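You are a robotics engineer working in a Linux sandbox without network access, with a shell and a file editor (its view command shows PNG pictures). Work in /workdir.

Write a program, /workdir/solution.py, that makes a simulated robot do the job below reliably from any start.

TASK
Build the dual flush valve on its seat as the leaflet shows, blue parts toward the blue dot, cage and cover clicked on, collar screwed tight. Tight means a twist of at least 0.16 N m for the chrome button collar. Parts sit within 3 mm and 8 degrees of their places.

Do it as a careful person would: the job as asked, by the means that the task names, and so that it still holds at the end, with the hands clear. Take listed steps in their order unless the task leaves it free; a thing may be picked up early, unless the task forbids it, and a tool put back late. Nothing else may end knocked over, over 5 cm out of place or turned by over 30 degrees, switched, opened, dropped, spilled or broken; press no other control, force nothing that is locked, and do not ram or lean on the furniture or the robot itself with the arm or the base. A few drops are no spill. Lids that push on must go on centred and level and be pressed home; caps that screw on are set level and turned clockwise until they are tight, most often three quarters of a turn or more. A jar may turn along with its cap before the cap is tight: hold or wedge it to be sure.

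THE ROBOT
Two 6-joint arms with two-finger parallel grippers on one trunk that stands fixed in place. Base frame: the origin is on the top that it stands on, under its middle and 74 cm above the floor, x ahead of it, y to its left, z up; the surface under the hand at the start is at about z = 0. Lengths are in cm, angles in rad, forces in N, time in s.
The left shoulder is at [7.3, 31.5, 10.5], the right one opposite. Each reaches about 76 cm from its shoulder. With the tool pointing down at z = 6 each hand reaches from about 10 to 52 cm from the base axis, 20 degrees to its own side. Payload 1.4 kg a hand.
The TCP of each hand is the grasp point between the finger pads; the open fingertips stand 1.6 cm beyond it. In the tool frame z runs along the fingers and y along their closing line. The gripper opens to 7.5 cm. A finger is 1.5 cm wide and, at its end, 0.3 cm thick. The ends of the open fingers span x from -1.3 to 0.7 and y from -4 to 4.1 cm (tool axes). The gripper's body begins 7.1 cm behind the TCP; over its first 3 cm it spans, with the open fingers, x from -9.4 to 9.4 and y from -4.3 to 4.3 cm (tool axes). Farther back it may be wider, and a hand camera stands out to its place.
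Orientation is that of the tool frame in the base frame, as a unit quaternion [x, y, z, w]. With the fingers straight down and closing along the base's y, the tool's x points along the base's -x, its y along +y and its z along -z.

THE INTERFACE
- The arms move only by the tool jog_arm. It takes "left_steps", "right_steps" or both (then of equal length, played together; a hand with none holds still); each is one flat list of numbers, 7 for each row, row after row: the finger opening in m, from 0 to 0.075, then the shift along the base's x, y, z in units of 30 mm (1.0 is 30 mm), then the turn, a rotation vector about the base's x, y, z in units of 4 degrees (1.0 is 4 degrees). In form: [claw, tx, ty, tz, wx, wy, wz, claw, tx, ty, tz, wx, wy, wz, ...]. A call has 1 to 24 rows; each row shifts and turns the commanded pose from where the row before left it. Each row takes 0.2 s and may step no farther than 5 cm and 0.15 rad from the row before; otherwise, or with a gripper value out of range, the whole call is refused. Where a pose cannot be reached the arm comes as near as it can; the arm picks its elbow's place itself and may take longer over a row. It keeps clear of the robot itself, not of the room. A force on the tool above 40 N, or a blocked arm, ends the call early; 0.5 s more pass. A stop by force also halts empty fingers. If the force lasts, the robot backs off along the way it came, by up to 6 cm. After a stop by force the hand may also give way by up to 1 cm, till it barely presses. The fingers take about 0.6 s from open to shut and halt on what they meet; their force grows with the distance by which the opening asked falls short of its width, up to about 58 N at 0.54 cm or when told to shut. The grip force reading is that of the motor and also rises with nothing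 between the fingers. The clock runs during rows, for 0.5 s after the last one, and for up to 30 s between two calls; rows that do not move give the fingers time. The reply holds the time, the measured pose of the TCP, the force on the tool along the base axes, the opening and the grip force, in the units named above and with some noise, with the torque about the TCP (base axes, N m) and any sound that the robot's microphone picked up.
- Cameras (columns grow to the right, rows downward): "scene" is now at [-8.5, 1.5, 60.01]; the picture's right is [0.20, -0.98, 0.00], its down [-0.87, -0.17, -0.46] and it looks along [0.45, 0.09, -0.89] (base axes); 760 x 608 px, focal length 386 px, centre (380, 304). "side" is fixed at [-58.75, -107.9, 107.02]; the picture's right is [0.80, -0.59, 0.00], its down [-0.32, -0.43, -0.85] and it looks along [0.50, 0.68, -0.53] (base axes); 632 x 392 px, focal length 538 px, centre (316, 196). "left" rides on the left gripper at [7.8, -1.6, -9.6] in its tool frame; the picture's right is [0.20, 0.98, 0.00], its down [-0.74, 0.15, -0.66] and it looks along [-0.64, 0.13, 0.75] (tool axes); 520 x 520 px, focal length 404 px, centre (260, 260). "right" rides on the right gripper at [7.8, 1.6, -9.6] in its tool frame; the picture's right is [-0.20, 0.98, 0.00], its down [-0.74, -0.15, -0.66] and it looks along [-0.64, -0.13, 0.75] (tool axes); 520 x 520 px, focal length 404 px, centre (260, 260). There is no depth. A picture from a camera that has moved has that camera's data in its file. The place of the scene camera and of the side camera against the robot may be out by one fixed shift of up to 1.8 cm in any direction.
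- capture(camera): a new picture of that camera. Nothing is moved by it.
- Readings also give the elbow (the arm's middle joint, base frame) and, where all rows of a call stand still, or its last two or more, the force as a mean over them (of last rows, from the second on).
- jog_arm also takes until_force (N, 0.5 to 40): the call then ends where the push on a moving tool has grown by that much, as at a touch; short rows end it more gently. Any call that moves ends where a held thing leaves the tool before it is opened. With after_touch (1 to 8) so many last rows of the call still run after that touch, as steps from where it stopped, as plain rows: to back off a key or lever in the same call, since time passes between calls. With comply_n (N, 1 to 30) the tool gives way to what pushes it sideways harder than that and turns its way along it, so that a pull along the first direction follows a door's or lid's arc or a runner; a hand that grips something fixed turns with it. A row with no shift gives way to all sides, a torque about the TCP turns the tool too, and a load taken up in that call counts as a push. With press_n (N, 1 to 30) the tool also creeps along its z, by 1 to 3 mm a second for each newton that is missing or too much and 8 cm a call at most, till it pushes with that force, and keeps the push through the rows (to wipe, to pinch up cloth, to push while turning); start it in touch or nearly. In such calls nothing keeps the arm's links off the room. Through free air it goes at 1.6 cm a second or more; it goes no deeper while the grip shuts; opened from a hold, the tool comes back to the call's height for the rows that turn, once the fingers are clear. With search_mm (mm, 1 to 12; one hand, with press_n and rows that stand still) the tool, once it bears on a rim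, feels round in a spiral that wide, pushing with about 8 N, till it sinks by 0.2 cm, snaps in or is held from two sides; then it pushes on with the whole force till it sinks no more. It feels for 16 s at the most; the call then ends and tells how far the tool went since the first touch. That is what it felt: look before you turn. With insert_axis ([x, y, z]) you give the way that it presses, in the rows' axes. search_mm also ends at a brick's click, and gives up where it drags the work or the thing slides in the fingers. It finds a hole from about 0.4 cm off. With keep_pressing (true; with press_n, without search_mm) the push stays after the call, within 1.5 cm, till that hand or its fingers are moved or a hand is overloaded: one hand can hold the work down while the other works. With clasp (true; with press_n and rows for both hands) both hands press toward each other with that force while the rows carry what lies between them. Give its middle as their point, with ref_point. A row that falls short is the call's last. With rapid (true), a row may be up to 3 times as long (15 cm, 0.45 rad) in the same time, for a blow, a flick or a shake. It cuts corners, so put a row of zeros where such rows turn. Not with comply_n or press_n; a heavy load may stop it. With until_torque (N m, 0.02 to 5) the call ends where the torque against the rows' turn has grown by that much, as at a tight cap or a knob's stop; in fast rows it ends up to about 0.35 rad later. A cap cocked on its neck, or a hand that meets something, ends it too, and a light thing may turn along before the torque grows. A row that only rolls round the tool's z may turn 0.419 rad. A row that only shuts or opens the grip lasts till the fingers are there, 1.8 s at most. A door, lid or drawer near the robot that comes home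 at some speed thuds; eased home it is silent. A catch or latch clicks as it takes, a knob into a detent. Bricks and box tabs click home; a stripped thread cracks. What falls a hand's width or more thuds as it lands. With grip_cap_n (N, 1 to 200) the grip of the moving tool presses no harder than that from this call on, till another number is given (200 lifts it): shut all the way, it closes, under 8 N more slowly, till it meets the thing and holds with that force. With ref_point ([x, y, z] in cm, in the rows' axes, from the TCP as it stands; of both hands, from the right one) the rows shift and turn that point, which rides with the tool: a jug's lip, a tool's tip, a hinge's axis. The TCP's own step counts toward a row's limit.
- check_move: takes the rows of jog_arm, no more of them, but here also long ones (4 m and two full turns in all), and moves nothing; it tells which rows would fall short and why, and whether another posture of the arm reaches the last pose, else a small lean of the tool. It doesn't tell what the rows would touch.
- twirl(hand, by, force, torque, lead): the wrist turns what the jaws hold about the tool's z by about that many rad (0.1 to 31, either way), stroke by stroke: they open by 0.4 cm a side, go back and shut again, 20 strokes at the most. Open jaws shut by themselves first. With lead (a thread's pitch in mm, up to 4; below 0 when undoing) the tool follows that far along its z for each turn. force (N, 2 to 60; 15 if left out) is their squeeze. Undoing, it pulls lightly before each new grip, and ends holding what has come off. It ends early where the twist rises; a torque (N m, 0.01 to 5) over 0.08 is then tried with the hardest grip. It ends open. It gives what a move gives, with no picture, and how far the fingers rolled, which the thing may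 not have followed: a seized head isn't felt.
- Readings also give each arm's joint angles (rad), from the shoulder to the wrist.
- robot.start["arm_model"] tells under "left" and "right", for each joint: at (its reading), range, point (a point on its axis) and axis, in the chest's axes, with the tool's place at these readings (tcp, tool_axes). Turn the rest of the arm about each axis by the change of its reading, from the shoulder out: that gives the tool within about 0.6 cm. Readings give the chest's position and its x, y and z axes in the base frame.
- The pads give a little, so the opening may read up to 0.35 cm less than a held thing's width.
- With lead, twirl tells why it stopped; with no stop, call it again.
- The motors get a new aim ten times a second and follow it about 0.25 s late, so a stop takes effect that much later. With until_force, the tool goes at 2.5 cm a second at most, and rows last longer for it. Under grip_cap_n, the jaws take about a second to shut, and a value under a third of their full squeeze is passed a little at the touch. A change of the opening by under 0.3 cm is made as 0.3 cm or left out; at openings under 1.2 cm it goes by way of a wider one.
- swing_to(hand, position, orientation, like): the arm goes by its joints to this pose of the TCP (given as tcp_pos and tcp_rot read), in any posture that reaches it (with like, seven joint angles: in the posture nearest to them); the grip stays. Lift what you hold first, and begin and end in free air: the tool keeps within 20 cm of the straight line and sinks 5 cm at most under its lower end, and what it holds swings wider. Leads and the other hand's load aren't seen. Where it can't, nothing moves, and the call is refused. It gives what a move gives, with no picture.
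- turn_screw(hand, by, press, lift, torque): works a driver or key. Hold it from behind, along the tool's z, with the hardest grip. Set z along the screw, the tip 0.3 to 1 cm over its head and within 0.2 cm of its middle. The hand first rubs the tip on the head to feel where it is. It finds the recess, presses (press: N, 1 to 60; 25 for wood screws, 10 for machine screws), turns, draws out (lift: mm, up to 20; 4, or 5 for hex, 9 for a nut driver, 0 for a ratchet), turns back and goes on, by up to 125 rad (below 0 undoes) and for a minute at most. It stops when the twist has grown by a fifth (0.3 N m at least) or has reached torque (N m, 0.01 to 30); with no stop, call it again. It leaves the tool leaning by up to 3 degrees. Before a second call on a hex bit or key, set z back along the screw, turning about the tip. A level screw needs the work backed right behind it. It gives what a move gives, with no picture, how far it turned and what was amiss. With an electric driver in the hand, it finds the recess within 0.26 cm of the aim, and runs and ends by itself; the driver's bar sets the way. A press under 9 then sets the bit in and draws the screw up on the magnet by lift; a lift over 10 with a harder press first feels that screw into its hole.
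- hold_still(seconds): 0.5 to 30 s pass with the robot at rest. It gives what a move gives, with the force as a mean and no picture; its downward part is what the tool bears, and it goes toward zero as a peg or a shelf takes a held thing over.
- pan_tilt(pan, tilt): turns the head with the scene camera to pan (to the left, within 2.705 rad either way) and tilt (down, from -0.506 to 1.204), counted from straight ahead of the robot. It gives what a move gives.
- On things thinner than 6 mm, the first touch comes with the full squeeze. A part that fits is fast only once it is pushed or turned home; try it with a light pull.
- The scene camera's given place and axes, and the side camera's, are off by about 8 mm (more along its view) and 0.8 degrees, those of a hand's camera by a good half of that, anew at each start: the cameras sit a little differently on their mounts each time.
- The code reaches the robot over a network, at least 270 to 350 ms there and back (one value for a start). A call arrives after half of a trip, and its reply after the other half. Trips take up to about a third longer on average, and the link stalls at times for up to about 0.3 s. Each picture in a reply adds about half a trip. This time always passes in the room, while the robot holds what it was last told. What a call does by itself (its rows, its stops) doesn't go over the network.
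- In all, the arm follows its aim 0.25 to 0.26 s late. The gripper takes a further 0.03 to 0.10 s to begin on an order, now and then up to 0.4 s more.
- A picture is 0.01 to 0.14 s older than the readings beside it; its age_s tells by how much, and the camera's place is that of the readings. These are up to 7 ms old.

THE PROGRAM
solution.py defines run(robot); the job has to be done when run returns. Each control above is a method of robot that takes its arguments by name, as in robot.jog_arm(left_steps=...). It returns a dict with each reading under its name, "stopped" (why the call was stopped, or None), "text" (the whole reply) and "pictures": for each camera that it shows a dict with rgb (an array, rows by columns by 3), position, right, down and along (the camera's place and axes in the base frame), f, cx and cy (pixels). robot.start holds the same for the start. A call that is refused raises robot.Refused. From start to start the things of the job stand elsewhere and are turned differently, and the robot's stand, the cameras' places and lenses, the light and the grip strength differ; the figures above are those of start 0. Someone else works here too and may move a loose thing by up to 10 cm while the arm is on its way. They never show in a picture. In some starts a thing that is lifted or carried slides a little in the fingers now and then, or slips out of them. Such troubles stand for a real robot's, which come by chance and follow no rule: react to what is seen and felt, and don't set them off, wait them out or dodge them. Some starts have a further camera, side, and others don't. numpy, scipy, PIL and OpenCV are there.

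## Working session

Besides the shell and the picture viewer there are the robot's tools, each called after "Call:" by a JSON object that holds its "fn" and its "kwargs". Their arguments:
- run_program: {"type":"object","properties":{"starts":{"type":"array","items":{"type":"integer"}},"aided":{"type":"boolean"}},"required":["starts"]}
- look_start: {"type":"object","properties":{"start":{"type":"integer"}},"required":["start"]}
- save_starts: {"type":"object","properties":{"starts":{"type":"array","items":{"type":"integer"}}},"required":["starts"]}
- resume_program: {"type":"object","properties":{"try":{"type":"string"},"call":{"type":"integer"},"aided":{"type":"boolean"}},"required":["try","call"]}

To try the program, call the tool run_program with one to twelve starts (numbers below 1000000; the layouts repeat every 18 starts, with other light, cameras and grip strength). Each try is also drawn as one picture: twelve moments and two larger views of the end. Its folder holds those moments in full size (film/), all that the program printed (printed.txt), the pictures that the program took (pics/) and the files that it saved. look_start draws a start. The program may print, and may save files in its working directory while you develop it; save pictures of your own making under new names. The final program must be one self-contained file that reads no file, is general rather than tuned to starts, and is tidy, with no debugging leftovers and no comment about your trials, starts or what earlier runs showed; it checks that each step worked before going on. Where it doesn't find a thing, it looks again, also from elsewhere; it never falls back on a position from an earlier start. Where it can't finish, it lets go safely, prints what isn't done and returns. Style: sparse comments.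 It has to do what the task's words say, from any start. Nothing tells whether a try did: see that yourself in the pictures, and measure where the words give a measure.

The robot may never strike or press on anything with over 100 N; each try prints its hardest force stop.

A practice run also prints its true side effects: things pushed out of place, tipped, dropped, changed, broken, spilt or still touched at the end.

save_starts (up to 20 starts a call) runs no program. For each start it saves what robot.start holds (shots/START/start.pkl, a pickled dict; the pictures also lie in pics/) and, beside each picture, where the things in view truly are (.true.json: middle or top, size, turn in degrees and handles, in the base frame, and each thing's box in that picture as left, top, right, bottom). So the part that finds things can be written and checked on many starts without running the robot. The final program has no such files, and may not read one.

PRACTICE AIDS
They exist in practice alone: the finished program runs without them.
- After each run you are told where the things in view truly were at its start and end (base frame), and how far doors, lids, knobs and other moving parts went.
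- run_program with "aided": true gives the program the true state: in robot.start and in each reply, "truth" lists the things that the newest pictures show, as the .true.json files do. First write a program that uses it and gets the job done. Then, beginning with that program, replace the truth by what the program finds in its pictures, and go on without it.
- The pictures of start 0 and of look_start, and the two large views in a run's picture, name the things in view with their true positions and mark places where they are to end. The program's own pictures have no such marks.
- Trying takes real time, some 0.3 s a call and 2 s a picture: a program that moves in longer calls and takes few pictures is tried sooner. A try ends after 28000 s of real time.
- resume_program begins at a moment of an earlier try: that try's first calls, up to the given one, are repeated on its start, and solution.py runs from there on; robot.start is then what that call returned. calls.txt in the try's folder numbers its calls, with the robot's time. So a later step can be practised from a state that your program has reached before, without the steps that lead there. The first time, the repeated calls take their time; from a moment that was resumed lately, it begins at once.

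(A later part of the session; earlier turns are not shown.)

```bash
cd /workdir; cat src/c_parts.py src/j_plan.py
```

```text
def ring(material, inner, outer, height, bevel=0.0, mouth=0.0):
    """A ring with bevelled outer corners and a bevelled bore."""
    profile = [(inner + mouth, 0), (outer - bevel, 0), (outer, bevel), (outer, height - bevel), (outer - bevel, height),
               (inner + mouth, height), (inner, height - mouth), (inner, mouth), (inner + mouth, 0)]
    return Shape().turned(material, [p for p, before in zip(profile, [None] + profile) if p != before])


def seat_shape():
    s = Shape().box(WOOD, -8.2, 8.2, -5.2, 5.2, 0, 1.2).turned(WHITE, [(3.9, 1.2), (3.9, 2.4), (0, 2.4)])
    s.turned(WHITE, [(2.95, 2.4), (2.95, 2.65), (2.8, 2.8), (2.6, 2.8), (2.45, 2.65), (2.45, 2.4)])
    s.disc(BLACK, (0, 0), 1.17, 2.4)
    for a in (-1, 1):
        s.box(WHITE, 3 * a, 6.2 * a, -1.28, 1.28, 1.2, 2.398).disc(BLUE if a > 0 else GREEN, (7.2 * a, 0), 0.68, 1.2)
        for b in (-1, 1):
            s.box(WHITE, 4.4 * a, 6 * a, 0.85 * b, 1.28 * b, 2.4, 2.95).disc(STEEL, (7.5 * a, 4.5 * b), 0.33, 1.2)
    return s.done(0.4)


def stand_shape():
    s = Shape().box(WOOD, -4.2, 4.2, -1.8, 1.8, 0, 0.6)
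    for a in (-1, 1):
        s.turned(WOOD, [(0.7, 0.6), (0.7, 2), (0.4, 2), (0.4, 0.6)], (2.1 * a, 0))
        for b in (-1, 1):
            s.disc(STEEL, (3.5 * a, 1.1 * b), 0.33, 0.6)
    return s.done(0.25)


def nest_shape():
    s = Shape().box(WOOD, -2.5, 2.5, -2.5, 2.5, 0, 0.6)
    return s.turned(WOOD, [(1.7, 0.6), (1.7, 1.3), (1.1, 1.3), (1.1, 0.6)]).done()


def leaflet_shape():
    foot = [(-9.65, -21, 0), (9.65, -21, 0), (9.65, 21, 0), (-9.65, 21, 0)]
    return Shape().block(WHITE, foot, [(5.5, -21, 26.4), (5.8, -21, 26.4), (5.8, 21, 26.4), (5.5, 21, 26.4)]).done(1)


def tube_shape():
    return Shape().turned(GREY, [(0.78, 0), (1, 0), (1, 0.7), (2.1, 0.7), (2.1, 1), (2, 1.1), (1.09, 1.1), (1.09, 7.7),
                                 (0.99, 7.8), (0.78, 7.8), (0.78, 0)]).done()


def cage_shape():
    s = ring(WHITE, 3.02, 3.5, 0.9).turned(WHITE, [(2.58, 3.4), (2.8, 3.4), (2.8, 8.8), (2.58, 8.8), (2.58, 3.4)])
    for a in (-1, 1):
        s.box(WHITE, 3.3 * a, 6 * a, -0.78, 0.78, 0.002, 0.898)
        s.turned(BLUE if a > 0 else GREEN, [(0.7, 0.9), (0.7, 2.96), (0.3, 2.96), (0.3, 10.3), (0.2, 10.4), (0, 10.4)],
                 (5 * a, 0))
    for k in range(4):
        ends = [[(r0, -0.5, z), (r1, -0.5, z), (r1, 0.5, z), (r0, 0.5, z)] for r0, r1, z in ((3.05, 3.47, 0.8), (2.48, 2.9, 3.7))]
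        s.block(WHITE, *(np.array(ends) @ rz(PI / 4 + k * PI / 2).T))
    return s.done(0.35)


def cover_shape():
    s = Shape().turned(GREY, [(0, 0), (2.8, 0), (2.8, 0.8), (2.7, 0.9), (2.4, 0.9), (2.4, 2.15), (2.25, 2.3), (2.08, 2.3),
                              (2.08, 0.8), (0, 0.8)])
    for a in (-1, 1):
        s.turned(GREY, [(0.64, 0.8), (0.64, 2.4), (0.45, 2.4), (0.33, 2.28), (0.33, 0.8)], (a, 0))
        s.box(GREY, 2.6 * a, 4.55 * a, -0.6, 0.6, 0.002, 0.818)
        s.turned(GREY, [(0.32, 0), (0.8, 0), (0.8, 0.82), (0.32, 0.82), (0.32, 0)], (5 * a, 0))
    return s.done(0.25)


def collar_shape():
    return Shape().turned(CHROME, [(2.5, 0), (2.85, 0), (2.85, 1.5), (2.8, 1.5), (2.8, 3.25), (2.65, 3.4), (2.25, 3.4),
                                   (2.13, 3.28), (2.13, 1.4), (2.5, 1.4), (2.5, 0)]).done()


def rod_shape(colour):
    return Shape().turned(colour, [(0, 0), (0.22, 0), (0.29, 0.08), (0.29, 3.72), (0.22, 3.8), (0, 3.8)]).done(0.2)


def button_shape(colour):
    a = np.linspace(-1, 1, 13) * np.arccos(0.08 / 2.045)
    s = Shape().prism(WHITE, 2.045 * np.c_[np.cos(a), np.sin(a)], 1.2, 2.2).disc(colour, (1.03, 0), 0.58, 2.2)
    half = [(1.96, 0.56), (1.68, 1.17), (1, 1.78), (0.08, 1.6)]
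    s.prism(WHITE, [(x, -y) for x, y in half[::-1]] + [(2.04, 0)] + half, 0, 1.2)
    return s.turned(GREY, [(0, -0.004), (0.4, -0.004)], (1, 0)).done(0.25)


@lru_cache(maxsize=None)
def jaws_shape(width):
    """Both fingers, in tool axes."""
    levels = [(1.6, -0.3, 0.28), (1.2, -0.8, 0.38), (-1.02, -2.96, 0.76), (-3.33, -4.95, 1.71), (-5.12, -8.15, 2.45)]
    s = Shape()
    for side in (-1, 1):
        sections = [[(x, side * (y + width / 2), z) for x, y in ((0.72, lean), (far, lean), (far, back), (0.72, back))]
                    for z, far, back in levels for lean in [0.053 * (1.6 - z) - 0.04]]
        for a, b in zip(sections, sections[1:]):
            s.block(FINGER, a, b)
    return s.done(0.25)


class Thing(Body):
    """Something on the table; T is where it is believed to be, give or take doubt, or None.

    turns: how many turns about its axis look alike (0: all). lies: how else than upright it may rest.
    """

    def __init__(self, name, shape, colour, turns, lies=()):
        super().__init__(shape, None)
        self.name, self.colour, self.turns, self.doubt = name, colour, turns, 0.0
        self.rests = []
        for R in (np.eye(3), *lies):
            middle = R @ shape.middle
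            self.rests.append(pose(R, (-middle[0], -middle[1], -(shape.points @ R[2]).min())))
        self.odds, self.not_at = [1.0] + [0.7] * len(lies), []

    def alike(self):
        """The turns about its axis that leave it looking the same."""
        return pose(rz(np.arange(self.turns or 24) * 2 * PI / (self.turns or 24)))

    def spun_like(self, T, like):
        """T turned about the thing's axis, as far as that leaves it looking the same, to be nearest to like."""
        M = T[:3, :3].T @ like[:3, :3]
        angle = np.arctan2(M[1, 0] - M[0, 1], M[0, 0] + M[1, 1])
        return T @ pose(rz(angle - (wrap(angle, 2 * PI / self.turns) if self.turns else 0)))

    def at_rest(self, T):
        """The pose in which it comes to rest if it is let go at T."""
        poses = T @ self.alike()
        _, i, k = min((norm(P[2, :3] - R[2, :3]), i, k) for i, P in enumerate(poses) for k, R in enumerate(self.rests))
        M = poses[i, :3, :3] @ self.rests[k][:3, :3].T
        yaw = np.arctan2(M[1, 0] - M[0, 1], M[0, 0] + M[1, 1])
        return pose(rz(yaw), move(T, self.shape.middle) * [1, 1, 0]) @ self.rests[k]


class Part(Thing):
    """A part of the valve.

    It belongs at goal in the frame of base. It is clear of the valve from clear above there, and its close fit begins
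    at entry. The jaws take it where it is this far across (None: all of it), at one of the heights holds and with the
    force squeeze; it clicks under push.
    """

    def __init__(self, name, shape, colour, turns, lies, base, goal, entry, across, holds, squeeze, clear=0.0, push=0.0):
        super().__init__(name, shape, colour, turns, lies)
        self.base, self.goal, self.entry, self.clear, self.push = base, goal, entry, max(entry, clear), push
        self.across, self.holds, self.squeeze = across, holds, squeeze
        self.fitted, self.failed, self.last_seen, self.twin = False, [], None, None

    def widths(self, G):
        """How wide the part is between the jaws, for tool poses G in its frame."""
        if self.across:
            return np.full(G.shape[:-2], self.across)
        return np.ptp(G[..., :3, 1] @ self.shape.points.T, axis=-1).round(1)

    def pinch(self, heading):
        """Where level jaws that close across heading meet the part: the middle, and how far the two places are staggered."""
        if self.across:
            return 0.0, 0.0, 0.0
        points = self.shape.points[self.shape.points[:, 2] >= 0] @ rz(heading)
        low, high = (points[s * points[:, 1] > (s * points[:, 1]).max() - 0.02].mean(0) for s in (-1, 1))
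        return *(rz(heading) @ (low + high) / 2)[:2], abs(high[0] - low[0])

    def lose(self, near, fell=False):
        """Forgets where the part is; after a fall it may lie any way up."""
        self.T, self.last_seen, self.fitted = None, near, False
        if fell:
            self.odds, self.not_at = [1.0] * len(self.rests), []

    def miss(self):
        """Notes that the part is not to be had where it was thought to be."""
        self.not_at.append(self.middle())
        self.lose(self.middle())

    def beside(self):
        """Whether it has to go in beside its twin."""
        return bool(self.twin and self.twin.fitted)

    def home(self):
        return self.base.T @ self.goal

    def misses_by(self, T, goal):
        """About how far sideways the part's rim at T is from where it is at goal, after sinking."""
        d = gap(T, goal)
        return norm(np.r_[d[:2], 2.5 * d[3:5], 0.7 * self.shape.radius * d[5] * (self.turns > 0)])


def valve_parts(seat):
    """The parts in the leaflet's order; the seat's x axis points to the blue dot."""
    side, over = [rx(PI / 2)], [rx(PI)]
    washer = Part("washer", ring(RED, 1.1, 2.4, 1.0, 0.1, 0.1).done(), RED, 0, [], seat, shift(z=2.4), 0.55, 4.8, [0.85], 8)
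    tube = Part("lift tube", tube_shape(), GREY, 0, [rx(98.5 * DEG)], washer, shift(z=0.3), 0.7, 2.18, [6.6, 4.0], 20)
    cage = Part("cage", cage_shape(), WHITE, 1, [rx(-95 * DEG), rx(95 * DEG)], seat, shift(z=2.4), 0.55, 5.6, [7.8, 6.8, 5.4, 4.5],
                45, clear=8.1, push=26)
    cage.odds = [0.95, 1.0, 0.9]
    floats = [Part(f"{name} float", ring(colour, 0.34, r, h, 0.2, 0.15).done(0.25), colour, 0, side, cage, shift(x, 0, 2.96),
                   7.44, 2 * r, [h - 0.9, h / 2], 15) for name, colour, r, h, x in (("blue", BLUE, 1.8, 4.2, 5), ("green", GREEN, 1.5, 2.6, -5))]
    cover = Part("cover", cover_shape(), GREY, 2, over, cage, shift(z=8.8), 1.6, 4.8, [1.7], 45, push=26)
    colours = (("blue", BLUE, 0), ("green", GREEN, PI))
    rods = [Part(f"{name} push rod", rod_shape(colour), colour, 0, side, cover, pose(rz(yaw)) @ shift(1, 0, 0.87), 1.55, 0.58,
                 [3.3, 1.9], 15) for name, colour, yaw in colours]
    collar = Part("collar", collar_shape(), CHROME, 0, side + over, cover, shift(z=0.9), 1.4, 5.6, [2.4], 25, clear=3.8)
    buttons = [Part(f"{name} button", button_shape(colour), WHITE, 1, over + [ry(PI / 2), ry(-PI / 2)], cover,
                    pose(rz(yaw), (0, 0, 3.47)), 1.2, None, [1.9], 20, clear=2.2) for name, colour, yaw in colours]
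    buttons[0].twin, buttons[1].twin = buttons[::-1]
    return [washer, tube, cage, *floats, cover, *rods, collar, *buttons]
# ---------------------------------------------------------------- planning grasps

LOOK, HOVER, REGRASP, PITCH = 6.0, 0.7, 5.0, 0.2
HEIGHTS = np.array([0, 0.15, 0.3, 0.45, 0.6, 0.75, 0.9, 1.3, 1.8, 2.5, 3.5, 5, 7])


def opening_for(width):
    return np.minimum(width + 2.2, 7.3)


@lru_cache(maxsize=None)
def grasps(part):
    """Tool poses in the part's frame, what speaks against each, and in which of its rests each can be taken."""
    headings = [h for h in np.arange(24 if part.turns else 1) * 15 * DEG if part.pinch(h)[2] < 1.1]
    tilts = np.r_[-175:-30:10, -30:40:5, 45:185:10] * DEG
    heading, tilt, hold, depth = (g.ravel() for g in np.meshgrid(headings, tilts, part.holds, (0.4, 1.0)))
    x, y, stagger = np.array([part.pinch(h) for h in headings])[np.searchsorted(headings, heading)].T
    G = tool_pose(np.c_[x, y, hold], heading, tilt)
    G = G @ shift(-0.05 - 0.3 * np.sin(2 * tilt) * (depth < 0.5), 0, depth - 1.72)
    cost = 0.4 * (depth < 0.5) + 0.25 * np.array([part.holds.index(h) for h in hold]) + 3 * stagger
    cost += 1.5 * (part.across is None) * (np.abs(np.cos(heading)) > 0.7)
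    usable = np.zeros((len(part.rests), len(G)), bool)
    for width in np.unique(part.widths(G)):
        k = np.flatnonzero(part.widths(G) == width)
        for opening, back in ((width + 0.7, 0), (opening_for(width), 1), (opening_for(width), 2.5)):
            balls = carry_balls(G[k] @ shift(z=-back), np.vstack([finger_balls(opening), palm_balls(1, opening)]))
            room = part.shape.distance(balls[..., :3].reshape(-1, 3)).reshape(len(k), -1) - balls[..., 3]
            k = k[room.min(1) > 0.05]
        hand = np.vstack([finger_balls(width + 0.7), palm_balls(1, width), palm_balls(-1, width)])
        for i, rest in enumerate(part.rests):
            for spin in part.alike()[::6] if part.turns == 0 else [np.eye(4)]:
                T = rest @ spin @ G[k]
                balls = carry_balls(T, hand)
                usable[i, k] |= (np.abs(T[:, 2, 1]) < 0.05) & (T[:, 2, 2] < -0.45) & ((balls[..., 2] - balls[..., 3]).min(1) > 0.1)
    k = usable.any(0)
    return G[k], cost[k], usable[:, k]


def strain(q):
    """What speaks against working at joint angles q; infinite where a joint is too near its end."""
    m = margin(q)
    return np.where(m > 0.11, 4 * np.maximum(0.3 - m, 0) + 0.5 * (q[..., 4] - PI / 2) ** 2 + 0.05 * q[..., 5] ** 2, np.inf)


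class Planner(Lookout):
    """Chooses the hand and the grasp for a part, and where to set it down in between if no single grasp will do."""

    def rooms(self, arm, part, q, openings):
        """The room around the arm, but for the part, at joint angles q (m x n x 6) with jaws this wide open (n)."""
        room = np.zeros(q.shape[:2])
        for opening in np.unique(openings):
            room[:, openings == opening] = [self.room(arm, step[openings == opening], opening, [part]) for step in q]
        return room

    def table_costs(self, arm, part, poses, G, exact):
        """For each pose of the part (n) and grasp (m), the cost of taking it or setting it down, and the best spin."""
        spins = part.alike()
        T = poses[:, None, None] @ spins[None, :, None] @ G
        cost = np.full(T.shape[:3], np.inf)
        k = np.nonzero((np.abs(T[..., 2, 1]) < (0.45 if exact and part.across else 0.12)) & (T[..., 2, 2] < -0.43))
        T = T[k]
        q = inverse(arm.side, np.array([T, T @ shift(z=-LOOK), shift(z=3) @ T, T @ shift(z=-2.5)][:4 if exact else 2]))
        c = strain(q).max(0) + (np.arccos(-T[:, 2, 2].clip(-1, 1)) / 0.8) ** 2 + 5 * np.abs(T[:, 2, 1])
        ok = np.flatnonzero(c < np.inf)
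        if exact and len(ok):
            room = self.rooms(arm, part, q[:, ok], opening_for(part.widths(G[k[2][ok]]))).min(0)
            c[ok] += np.where(room > 0.08, 2 * np.maximum(0.6 - room, 0), np.inf)
        cost[k] = c
        return cost.min(1), spins[cost.argmin(1)]

    def release_costs(self, arm, part, T, least):
        """For tool poses T at the part's home (n), what speaks against letting go at each of HEIGHTS (m x n)."""
        heights = HEIGHTS[HEIGHTS < part.clear]
        q, widths = inverse(arm.side, shift(z=heights)[:, None] @ T), part.widths(inv(part.home()) @ T)
        room = self.rooms(arm, part, q, widths + 0.7)
        if part.beside():
            room = np.minimum(room, self.rooms(arm, part, q, widths)) + 0.1
        room = np.minimum.accumulate(room[::-1])[::-1]
        allowed = (room > least) & (heights <= (0 if part.push or part.name == "collar" else part.entry - 0.25))[:, None]
        return np.where(allowed, 2 * np.maximum(0.4 - room, 0) + 4 * heights[:, None] / (part.entry + 0.5), np.inf)

    def release_height(self, arm, home):
        """How high above home the held part must be let go for the fingers to keep clear of the valve."""
        for least in (0.1, 0.0, -0.15):
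            costs = self.release_costs(arm, arm.held, (home @ inv(arm.grip))[None], least)[:, 0]
            if costs.min() < np.inf:
                return HEIGHTS[costs.argmin()]
        raise Trouble(f"the {arm.held.name} sits badly in the fingers")

    def goal_costs(self, arm, part, G, push):
        """For each grasp, the cost of fitting the part, and its best spin."""
        spins = part.alike()
        T = (part.home() @ spins[:, None] @ G).reshape(-1, 4, 4)
        q = inverse(arm.side, shift(z=np.linspace(0, max(part.clear + HOVER, 3), 4))[:, None] @ T)
        lean = np.arccos(-T[:, 2, 2].clip(-1, 1))
        cost = strain(q).max(0) + ((lean - 0.15) / 0.42) ** 2 + 3 * np.maximum(T[:, 2, 0], 0)
        cost[(lean > 0.95) | (margin(q[0] + windup(arm.side, q[0], push * 1.3)) < 0.08)] = np.inf
        ok = np.flatnonzero(cost < np.inf)
        if len(ok):
            cost[ok] += self.release_costs(arm, part, T[ok], 0.1).min(0)
        cost = cost.reshape(len(spins), -1)
        strokes = 12 / np.maximum(np.isfinite(cost).sum(0), 1) * (part.name == "collar")
        return cost.min(0) + strokes, spins[cost.argmin(0)]

    def free_spots(self, part, count):
        """Places on the table with room around them, spread out."""
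        x, y = (g.ravel() for g in np.meshgrid(np.arange(12, 47, 2.0), np.arange(-46, 47, 2.0)))
        spots = np.c_[x, y + self.seat.T[1, 3], 0 * x]
        room = np.linalg.norm(spots[:, None, :2] - [(0, 0), (6, 30), (6, -30)], axis=2).min(1) - 12
        for thing in self.standing(part):
            room = np.minimum(room, thing.shape.distance(move(inv(thing.T), spots + 0.3 * UP)) - 5 * (thing is self.leaflet))
        room[np.linalg.norm(spots[:, None, :2] - [(6, 30), (6, -30)], axis=2).min(1) > 47] = 0
        chosen = []
        while len(chosen) < count and room.max() > part.shape.radius + 1:
            chosen.append(spots[np.minimum(room, part.shape.radius + 8).argmax()])
            room[np.linalg.norm(spots - chosen[-1], axis=1) < 9] = 0
        return chosen

    def stops(self, part, count=14):
        """Poses on the table at which the part may be set down, with the index of each one's rest."""
        poses = [(pose(rz(yaw), spot) @ rest, i) for spot in self.free_spots(part, count) for i, rest in enumerate(part.rests)
                 for yaw in (np.arange(24) * 15 * DEG if part.turns or i else [0])]
        return np.array([T for T, _ in poses]).reshape(-1, 4, 4), np.array([i for _, i in poses], int)

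    def plan(self, part):
        """The next move: arm, the part's pose now, grasp, the pose to carry it to, and whether that is its home; or None."""
        G, own, usable = grasps(part)
        takes, spins = (np.array(a)[:, 0] for a in zip(*(self.table_costs(arm, part, part.T[None], G, True) for arm in self.arms)))
        homes, home_spins = (np.array(a) for a in zip(*(self.goal_costs(arm, part, G, part.push) for arm in self.arms)))
        takes = takes + own + self.dislike(part, spins, G)
        a, g = np.unravel_index((takes + homes).argmin(), takes.shape)
        direct = self.arms[a], part.T @ spins[a, g], G[g], part.goal @ home_spins[a, g], True
        if takes[a, g] + homes[a, g] < takes.min() + homes.min() + REGRASP:
            note("plan", part=part, cost=(takes[a, g], homes[a, g]), G=G[g], arm=self.arms[a])
            return direct
        poses, rests = self.stops(part)
        stop = np.full((len(poses), 2, len(G)), np.inf, np.float32)
        stop_spins = {}

        def weigh(rows, exact):
            k = np.flatnonzero(usable[rests[rows[0]]])
            for i, arm in enumerate(self.arms):
                stop[rows[:, None], i, k], spin = self.table_costs(arm, part, poses[rows], G[k], exact)
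                if exact:
                    stop_spins[rows[0], i] = dict(zip(k, spin[0]))

        for rest in np.unique(rests):
            for rows in np.array_split(np.flatnonzero(rests == rest), 14):
                if len(rows):
                    weigh(rows, False)
        for _ in range(40 if len(poses) else 0):
            onward = homes
            for _ in range(3):
                from_stop = (stop + own + onward).min((1, 2)) + REGRASP
                onward = np.minimum(homes, (stop + from_stop[:, None, None]).min(0))
            a, g = np.unravel_index((takes + onward).argmin(), takes.shape)
            if takes[a, g] + onward[a, g] == np.inf:
                break
            chain_of, holding = [], (a, g)
            while onward[holding] < homes[holding] and len(chain_of) < 4:
                chain_of.append((stop[(slice(None), *holding)] + from_stop).argmin())
                holding = np.unravel_index((stop[chain_of[-1]] + own + onward).argmin(), takes.shape)
            if not chain_of:
                return direct
            unsure = [p for p in chain_of if (p, 0) not in stop_spins]
            if not unsure:
                note("plan", part=part, cost=(takes[a, g], onward[a, g]), G=G[g], arm=self.arms[a], chain=poses[chain_of])
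                return self.arms[a], part.T @ spins[a, g], G[g], poses[chain_of[0]] @ stop_spins[chain_of[0], a][g], False
            weigh(np.array(unsure[:1]), True)
        return direct if (takes + homes).min() < np.inf else None

    def dislike(self, part, spins, G):
        """A cost for grasps like those that have failed on this part."""
        R = (part.T @ spins @ G)[..., :3, :3]
        cost = np.zeros(R.shape[:2])
        for arm, failed in part.failed:
            a = self.arms.index(arm)
            cost[a] += 3 * np.exp(-((R[a] - failed[:3, :3]) ** 2).sum((1, 2)) / 0.3)
        return cost
```

```bash
cd /workdir; cat src/g_arm.py src/h_world.py
```

```text
# ---------------------------------------------------------------- moving an arm

# The joints' friction, as half their dead band in rad, and their stiffness in N m / rad.
PLAY = np.array([6.5, 11, 10, 9, 8, 6]) / 1e3
STIFFNESS = np.array([80, 90, 85, 9, 10, 10])
GEARING = np.array([1, 1, 1.009, 1, 1, 1])


class Trouble(Exception):
    """A step did not go as planned; it may be tried again after a new look."""


class OutOfReach(Trouble):
    """The arm went as far as its joints let it."""


MISHAPS = (Trouble, ArithmeticError, LookupError, ValueError)


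class Listener:
    """The robot, with a count of the catches that it has heard snap shut and not pop open again."""

    def __init__(self, robot):
        self.robot, self.start, self.clicks = robot, robot.start, 0

    def __getattr__(self, name):
        def call(**arguments):
            try:
                reply = getattr(self.robot, name)(**arguments)
            except self.robot.Refused as refusal:
                raise Trouble(f"the robot refused {name} ({refusal})") from None
            heard = "".join(reply["text"].split("heard:")[1:])
            self.clicks += heard.count("snap") - heard.count("pop")
            return reply
        return call


def windup(side, q, force):
    """How far the soft joints must be commanded past q for the tool to push down with force."""
    T, points, axes = chain(side, q)
    lever = T[..., None, :3, 3] - points
    return -force * np.cross(axes, lever)[..., 2] / 100 / STIFFNESS


class Arm:
    """One arm. Its poses and joint angles are the true ones, as far as the calibration tells them."""

    def __init__(self, robot, name):
        self.robot, self.name, self.side = robot, name, SIDE[name]
        self.zero_error, self.footing = 1.7 * (1 - GEARING), np.eye(4)
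        self.read(robot.start)
        self.aim, self.target, self.opening = self.reading, self.q, min(self.width, 7.5)
        self.given_mount = inv(self.reading) @ View(robot.start["pictures"][name]).T
        self.mount = self.given_mount
        self.held = self.grip = None
        self.span, self.squeeze, self.match = 0.0, 200, 1.0

    def read(self, reply):
        self.reading = pose(quat_matrix(reply[self.name + "_tcp_rot"]), reply[self.name + "_tcp_pos"])
        self.width = reply[self.name + "_gripper_width"]
        self.force = np.array(reply.get(self.name + "_mean force", reply[self.name + "_wrist_force"]))
        self.torque = np.array(reply[self.name + "_wrist_torque"])

    def true_pose(self, motors):
        return self.footing @ forward(self.side, motors * GEARING + self.zero_error)

    def motors(self, q):
        return (inverse(self.side, inv(self.footing) @ forward(self.side, q)) - self.zero_error) / GEARING

    @property
    def q(self):
        return inverse(self.side, self.T)

    @property
    def T(self):
        return self.true_pose(inverse(self.side, self.reading))

    @property
    def aimed(self):
        return forward(self.side, self.target)

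    def touches(self):
        return self.force[2] > 5.5

    def fingers(self):
        return Body(jaws_shape(round(self.width, 1)), self.T)

    def picture(self):
        view = View(self.robot.capture(camera=self.name)["pictures"][self.name], self.T @ self.mount)
        view.arm, view.joints = self, inverse(self.side, self.reading)
        view.screens = [(self.fingers().shape, inv(self.mount))]
        view.size[1] *= 0.82
        return view

    def jog(self, steps, **modes):
        rows = [np.r_[self.opening / 100, d[:3] / 3, d[3:] / (4 * DEG)] for d in steps]
        reply = self.robot.jog_arm(**{self.name + "_steps": np.concatenate(rows).tolist()}, grip_cap_n=self.squeeze, **modes)
        self.read(reply)
        stopped = reply["stopped"] or ("out of reach" if "out of reach" in reply["text"] else "")
        if self.held and self.opening == 0 and ("left the tool" in stopped or self.width < max(self.span - 0.7, 0.25)):
            self.held.lose((self.T @ self.grip @ shift(*self.held.shape.middle))[:3, 3], fell=True)
            stopped, self.held = f"the {self.held.name} slipped out", None
        if stopped and not ("search_mm" in modes and self.held):
            self.aim, self.target = self.reading, self.q
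            raise (OutOfReach if stopped == "out of reach" else Trouble)(f"the {self.name} arm stopped short ({stopped})")

    def play(self, poses):
        """Commands the poses, one to a row."""
        steps, at = [], self.aim
        for T in poses:
            d = gap(at, T)
            n = int(max(norm(d[:3]) / 4.8, norm(d[3:]) / 0.145)) + 1
            steps, at = steps + [d / n] * n, T
        for k in range(0, len(steps), 24):
            self.jog(steps[k:k + 24])
        self.aim = at

    def follow(self, path, free=False, force=0.0):
        """Runs through joint angles, each joint led by its friction; in free air the lag that is left is learnt."""
        path = np.asarray(path)
        lead = PLAY * np.clip(np.diff(np.vstack([self.target, path]), axis=0) / 3e-4, -1, 1)
        commands = self.motors(path) + lead + windup(self.side, path, force)
        self.play(forward(self.side, np.vstack([commands, commands[-1]])))
        self.target = path[-1]
        if free and not self.touches():
            miss, travel = self.q - path[-1], path[-1] - path[max(len(path) - 5, 0)]
            share = 1.0 if np.abs(miss).max() > 0.03 else 0.45 * (travel * lead[-1] > 0.009 * PLAY)
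            self.aim = forward(self.side, commands[-1] + share * miss)

    def swing(self, corners):
        """Moves through free air, straight in joint angles from corner to corner."""
        path = []
        for a, b in zip([self.target] + list(corners), corners):
            T = forward(self.side, np.linspace(a, b, 9))
            moves = np.array([gap(A, B) for A, B in zip(T, T[1:])])
            length, turn = np.linalg.norm(moves.reshape(-1, 2, 3), axis=2).sum(0)
            t = np.linspace(0, 1, int(max(length / 3, turn / 0.1, np.abs(b - a).max() / 0.1)) + 3)[1:, None]
            path += list(a + (b - a) * (t - 0.6 * np.sin(2 * PI * t) / (2 * PI)))
        self.follow(path, free=True)

    def slide(self, T, pace=1.0, free=False):
        """Moves the tool straight to T, by pace at each row."""
        d = gap(self.aimed, T)
        n = int(max(norm(d[:3]), 20 * norm(d[3:])) / pace) + 1
        path = inverse(self.side, np.array([nudge(self.aimed, d * t) for t in np.linspace(0, 1, n + 1)[1:]]))
        if margin(path).min() < min(0.04, margin(self.target)):
            raise Trouble(f"the {self.name} arm cannot reach that far")
        self.follow(path, free)

    def run_in(self, T, approach):
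        """Runs up to T from the offset approach, so that every joint arrives in motion and its lag is learnt."""
        q = inverse(self.side, T)
        if margin(q) < 0.04:
            raise Trouble(f"the {self.name} arm cannot reach that far")
        run_up = q - inverse(self.side, pose(p=approach) @ T)
        run_up = np.where(run_up < -1e-6, -1, 1) * np.maximum(np.abs(run_up), 0.012)
        self.follow(np.clip(q - np.outer((1, 1, 1 / 2, 1 / 6, 0), run_up), LOW + 0.02, HIGH - 0.02), free=True)

    def rise(self, height):
        """Goes straight up, or as nearly so as the joints allow."""
        path = inverse(self.side, shift(z=np.linspace(0, height, int(height / 0.6) + 2)[1:]) @ self.aimed)
        with suppress(OutOfReach):
            self.follow(np.clip(path, LOW + 0.06, HIGH - 0.06))

    def reach(self, T):
        """Runs the open fingers in to T along their own direction, once more if they end too deep or too shallow."""
        for _ in range(4):
            self.slide(T @ shift(z=-3.2), 1.2, free=True)
            self.run_in(T @ shift(z=-2.4), -0.8 * T[:3, 2])
            self.slide(T, 0.4, free=True)
            miss = gap(T, self.T)[:3] @ T[:3, :3]
            note("reach", arm=self, miss=gap(T, self.T))
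            if norm(miss / (0.3, 0.4, 0.15)) < 1 or self.touches():
                break
        if norm(miss) > 0.6:
            self.slide(self.aimed @ shift(z=-3), free=True)
            raise Trouble(f"the {self.name} hand was held up on its way in")

    def settle(self, T, within, approach):
        """Brings the held part to T precisely; backs off if it meets something."""
        for attempt in range(12):
            self.run_in(T @ inv(self.grip), approach)
            note("settle", arm=self, q=((self.q - self.target) * 1e3).round(1), miss=gap(T, self.T @ self.grip))
            if self.touches():
                return self.rise(1.5)
            if self.held.misses_by(self.T @ self.grip, T) < within * (0.85 + 0.04 * attempt):
                break

    def sink(self, depth, down=-UP, force=3, **modes):
        """Lets the tool creep down by depth, or till it bears on something with force; gives how far it went."""
        start, gone = self.reading, 0.0
        while gone < depth - 0.2:
            rows = int(np.clip((depth - gone) / 0.31 + 0.9, 2, 24))
            self.jog(np.zeros((rows, 6)), press_n=force, insert_axis=list(down), **modes)
            before, gone = gone, gap(start, self.reading)[:3] @ down
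            note("sink", arm=self, rows=rows, gone=round(float(gone), 2), miss=gap(start, self.reading))
            if modes or gone - before < 0.2 * (rows - 1.3):
                break
        self.target = self.q
        wound = forward(self.side, self.target + windup(self.side, self.target, np.clip(self.force[2] - 1.3, 0, 8)))
        self.aim = pose(p=gap(start, self.reading)[:3] + UP * gap(self.aimed, wound)[2]) @ self.aim
        return gone

    def press(self, force):
        """Pushes straight down about this hard where the tool stands; 0 ends the push."""
        start = inverse(self.side, self.aim)
        wound = windup(self.side, self.target, force)
        end = self.motors(self.target) + wound + PLAY * np.clip(wound / PLAY, -1, 1)
        path = np.linspace(start, end, int(np.abs(end - start).max() / 0.02) + 2)[1:]
        self.play(forward(self.side, np.vstack([path, end, end])))

    def jaws(self, opening, squeeze=200):
        self.opening, self.squeeze = float(np.clip(opening, 0, 7.5)), squeeze
        self.play([self.aim] * 2)
# ---------------------------------------------------------------- keeping clear

POST = np.vstack([beads((0, 0, -1), (0, 0, 3), 5.5, 2), beads((0, 0, 7), (-14, 0, 45), 3.0, 10),
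                  beads((-14, 0, 50), (-9, 0, 59), 7.0, 2)])
POSTURES = np.array([(0.0, 1.2, 1.4), (-0.25, 1.5, 1.2), (-0.9, 2.1, 1.0)])


def base_balls(side):
    return np.vstack([beads((6, -30 * side, 1), (6, -30 * side, 9), 4.6, 3),
                      beads((6, -37 * side, -3), (6, -23 * side, -3), 4.6, 6)])


def guard_balls(side):
    """The room around an arm's foot that the robot keeps its hands out of."""
    return np.vstack([beads((6, -30 * side, 1), (6, -30 * side, 10.3), 6.9, 4),
                      beads((6, -37.7 * side, 3), (6, -22.3 * side, 3), 4.7, 7)])


def ball_gaps(balls, others):
    """The least distance from each set of balls (... x n x 4) to the others."""
    a, b = balls[..., :3], others[:, :3]
    d = np.sqrt(np.maximum((a * a).sum(-1)[..., None] + (b * b).sum(-1) - 2 * a @ b.T, 0))
    return (d - balls[..., 3:] - others[:, 3]).min((-1, -2))


def robot_balls(arm, q, width=None):
    """Balls that fill the arm, the gripper's body and, more roughly, the fingers."""
    width = arm.width if width is None else width
    fingers = [beads((x, s * (width / 2 + 0.5), z), (-1, s * (width / 2 + 0.8), -4), 1.1, 4)
               for s in (-1, 1) for x, z in ((0, 0.8), (-5, -4))]
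    hand = carry_balls(forward(arm.side, q), np.vstack([palm_balls(arm.side, width)] + fingers))
    return np.concatenate([arm_balls(arm.side, q), hand], -2)


class World:
    """The arms and the things on the table, and the room between them."""

    def __init__(self, robot, things):
        self.robot, self.things = Listener(robot), things
        self.arms = [Arm(self.robot, name) for name in SIDE]

    def other(self, arm):
        return self.arms[arm is self.arms[0]]

    def standing(self, *but):
        held = [arm.held for arm in self.arms]
        return [t for t in self.things if t.T is not None and t not in but and t not in held]

    def gaps(self, balls, but=()):
        """The least distance from each set of balls to the table and to the things on it."""
        flat = balls.reshape(-1, 4)
        d = flat[:, 2] - flat[:, 3]
        for thing in self.standing(*but):
            reach = thing.shape.radius + thing.doubt + 2.5 + flat[:, 3]
            k = np.flatnonzero(((flat[:, :3] - thing.middle()) ** 2).sum(1) < reach ** 2)
            if len(k):
                local = move(inv(thing.T), flat[k, :3])
                d[k] = np.minimum(d[k], thing.shape.distance(local) - flat[k, 3] - thing.doubt)
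        return d.reshape(balls.shape[:-1]).min(-1)

    def room(self, arm, q, width, but=(), other=False):
        """How much room the arm has at joint angles q (n x 6); its bulky parts count as larger than they are."""
        bulk = robot_balls(arm, q, width)
        fine = np.concatenate([bulk[:, 2:-16] + [0, 0, 0, 0.4], carry_balls(forward(arm.side, q), finger_balls(width))], 1)
        room = self.gaps(fine, but)
        room = np.minimum(room, ball_gaps(bulk, np.vstack([POST, guard_balls(-arm.side)])) - 1.0)
        room = np.minimum(room, ball_gaps(bulk[:, 14:], guard_balls(arm.side)))
        upper = bulk[:, None, :7, :3] - bulk[:, 19:, None, :3]
        room = np.minimum(room, (np.linalg.norm(upper, axis=-1) - bulk[:, 19:, None, 3]).min((1, 2)) - 5.0)
        if other:
            other = self.other(arm)
            room = np.minimum(room, ball_gaps(bulk, robot_balls(other, other.q)) - 3.0)
        return room

    def back_off(self, arm, least=0.0):
        """Raises the empty hand till its fingers have room, however they open or shut."""
        heights = least + np.arange(0, 9, 0.4)
        fingers = np.vstack([finger_balls(width) for width in np.linspace(0, 7.5, 9)])
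        height = heights[np.minimum(self.gaps(carry_balls(shift(z=heights) @ arm.aimed, fingers)), 1.2).argmax()]
        if height > 0:
            arm.rise(height)

    def route(self, arm, goal, detours=150, high=9.0):
        """Corners of a way in joint angles to goal that keeps clear, and high between its ends, or None."""
        start, load = arm.target, None
        width = arm.width if arm.held else arm.opening
        if arm.held:
            points = arm.held.shape.points
            points = move(arm.grip, points[::len(points) // 50 + 1])
            load = np.c_[points, np.full(len(points), 0.2)]

        def survey(q):
            T = forward(arm.side, q)
            room = np.minimum(self.room(arm, q, width, other=True), 30 * margin(q))
            if load is not None:
                balls = carry_balls(T, load)
                room = np.minimum(room, np.minimum(self.gaps(balls), ball_gaps(balls, POST)))
            return T[:, :3, 3], room

        ends, end_room = survey(np.array([start, goal]))
        known = {}

        def clear(a, b):
            key = a.tobytes() + b.tobytes()
            if key not in known:
                at, room = survey(np.linspace(a, b, int(np.abs(b - a).max() / 0.05) + 3))
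                away = at[:, None] - ends
                need = np.minimum((end_room - 0.15 + 0.2 * np.linalg.norm(away, axis=2)).min(1), 1.5)
                floor = (ends[:, 2] - 1 + 0.4 * np.maximum(np.linalg.norm(away[..., :2], axis=2) - 4, 0)).min(1)
                known[key] = (room >= need).all() and (at[:, 2] >= np.minimum(floor, high + 1.6)).all()
            return known[key]

        def lifted(q):
            return [q] + [q + share * np.r_[0, posture - q[1:4], 0, 0] for posture in POSTURES for share in (0.3, 0.6, 1)]

        def length(way):
            return sum(np.abs(b - a).max() + 0.3 * norm(b - a) + 0.3 for a, b in zip(way, way[1:]))

        ways = [[start] + [q for q in (a, b) if q is not start and q is not goal] + [goal]
                for a in lifted(start) for b in lifted(goal)]
        random = np.random.default_rng(0)
        for _ in range(detours):
            middle = start + random.random() * (goal - start) + random.normal(0, 0.35, 6) - [0, 0.3, 0.1, 0.1, 0, 0]
            if margin(middle) > 0.1:
                ways += [[start, middle, goal], [start, lifted(start)[1], middle, lifted(goal)[1], goal]]
        for way in sorted(ways, key=length):
            if all(clear(a, b) for a, b in zip(way, way[1:])):
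                return way[1:]
        return self.route(arm, goal, detours, 0.0) if high and detours else None

    def go(self, arm, goal):
        """Takes the arm to the joint angles goal, after getting the other one out of its way if need be."""
        way = None
        if self.room(arm, goal[None], arm.opening, other=True)[0] > min(1.5, self.room(arm, goal[None], arm.opening)[0]) - 1e-6:
            way = self.route(arm, goal, 0)
        if way is None:
            self.park(self.other(arm))
            way = self.route(arm, goal)
        if way is None:
            raise Trouble(f"no clear way for the {arm.name} arm")
        arm.swing(way)

    def park(self, arm, heading=100):
        goal = np.r_[-heading * DEG, POSTURES[0], PI / 2, 0]
        if np.abs(goal - arm.target).max() > 0.05:
            way = self.route(arm, goal)
            if way is None:
                raise Trouble(f"no clear way to park the {arm.name} arm")
            arm.swing(way)
```

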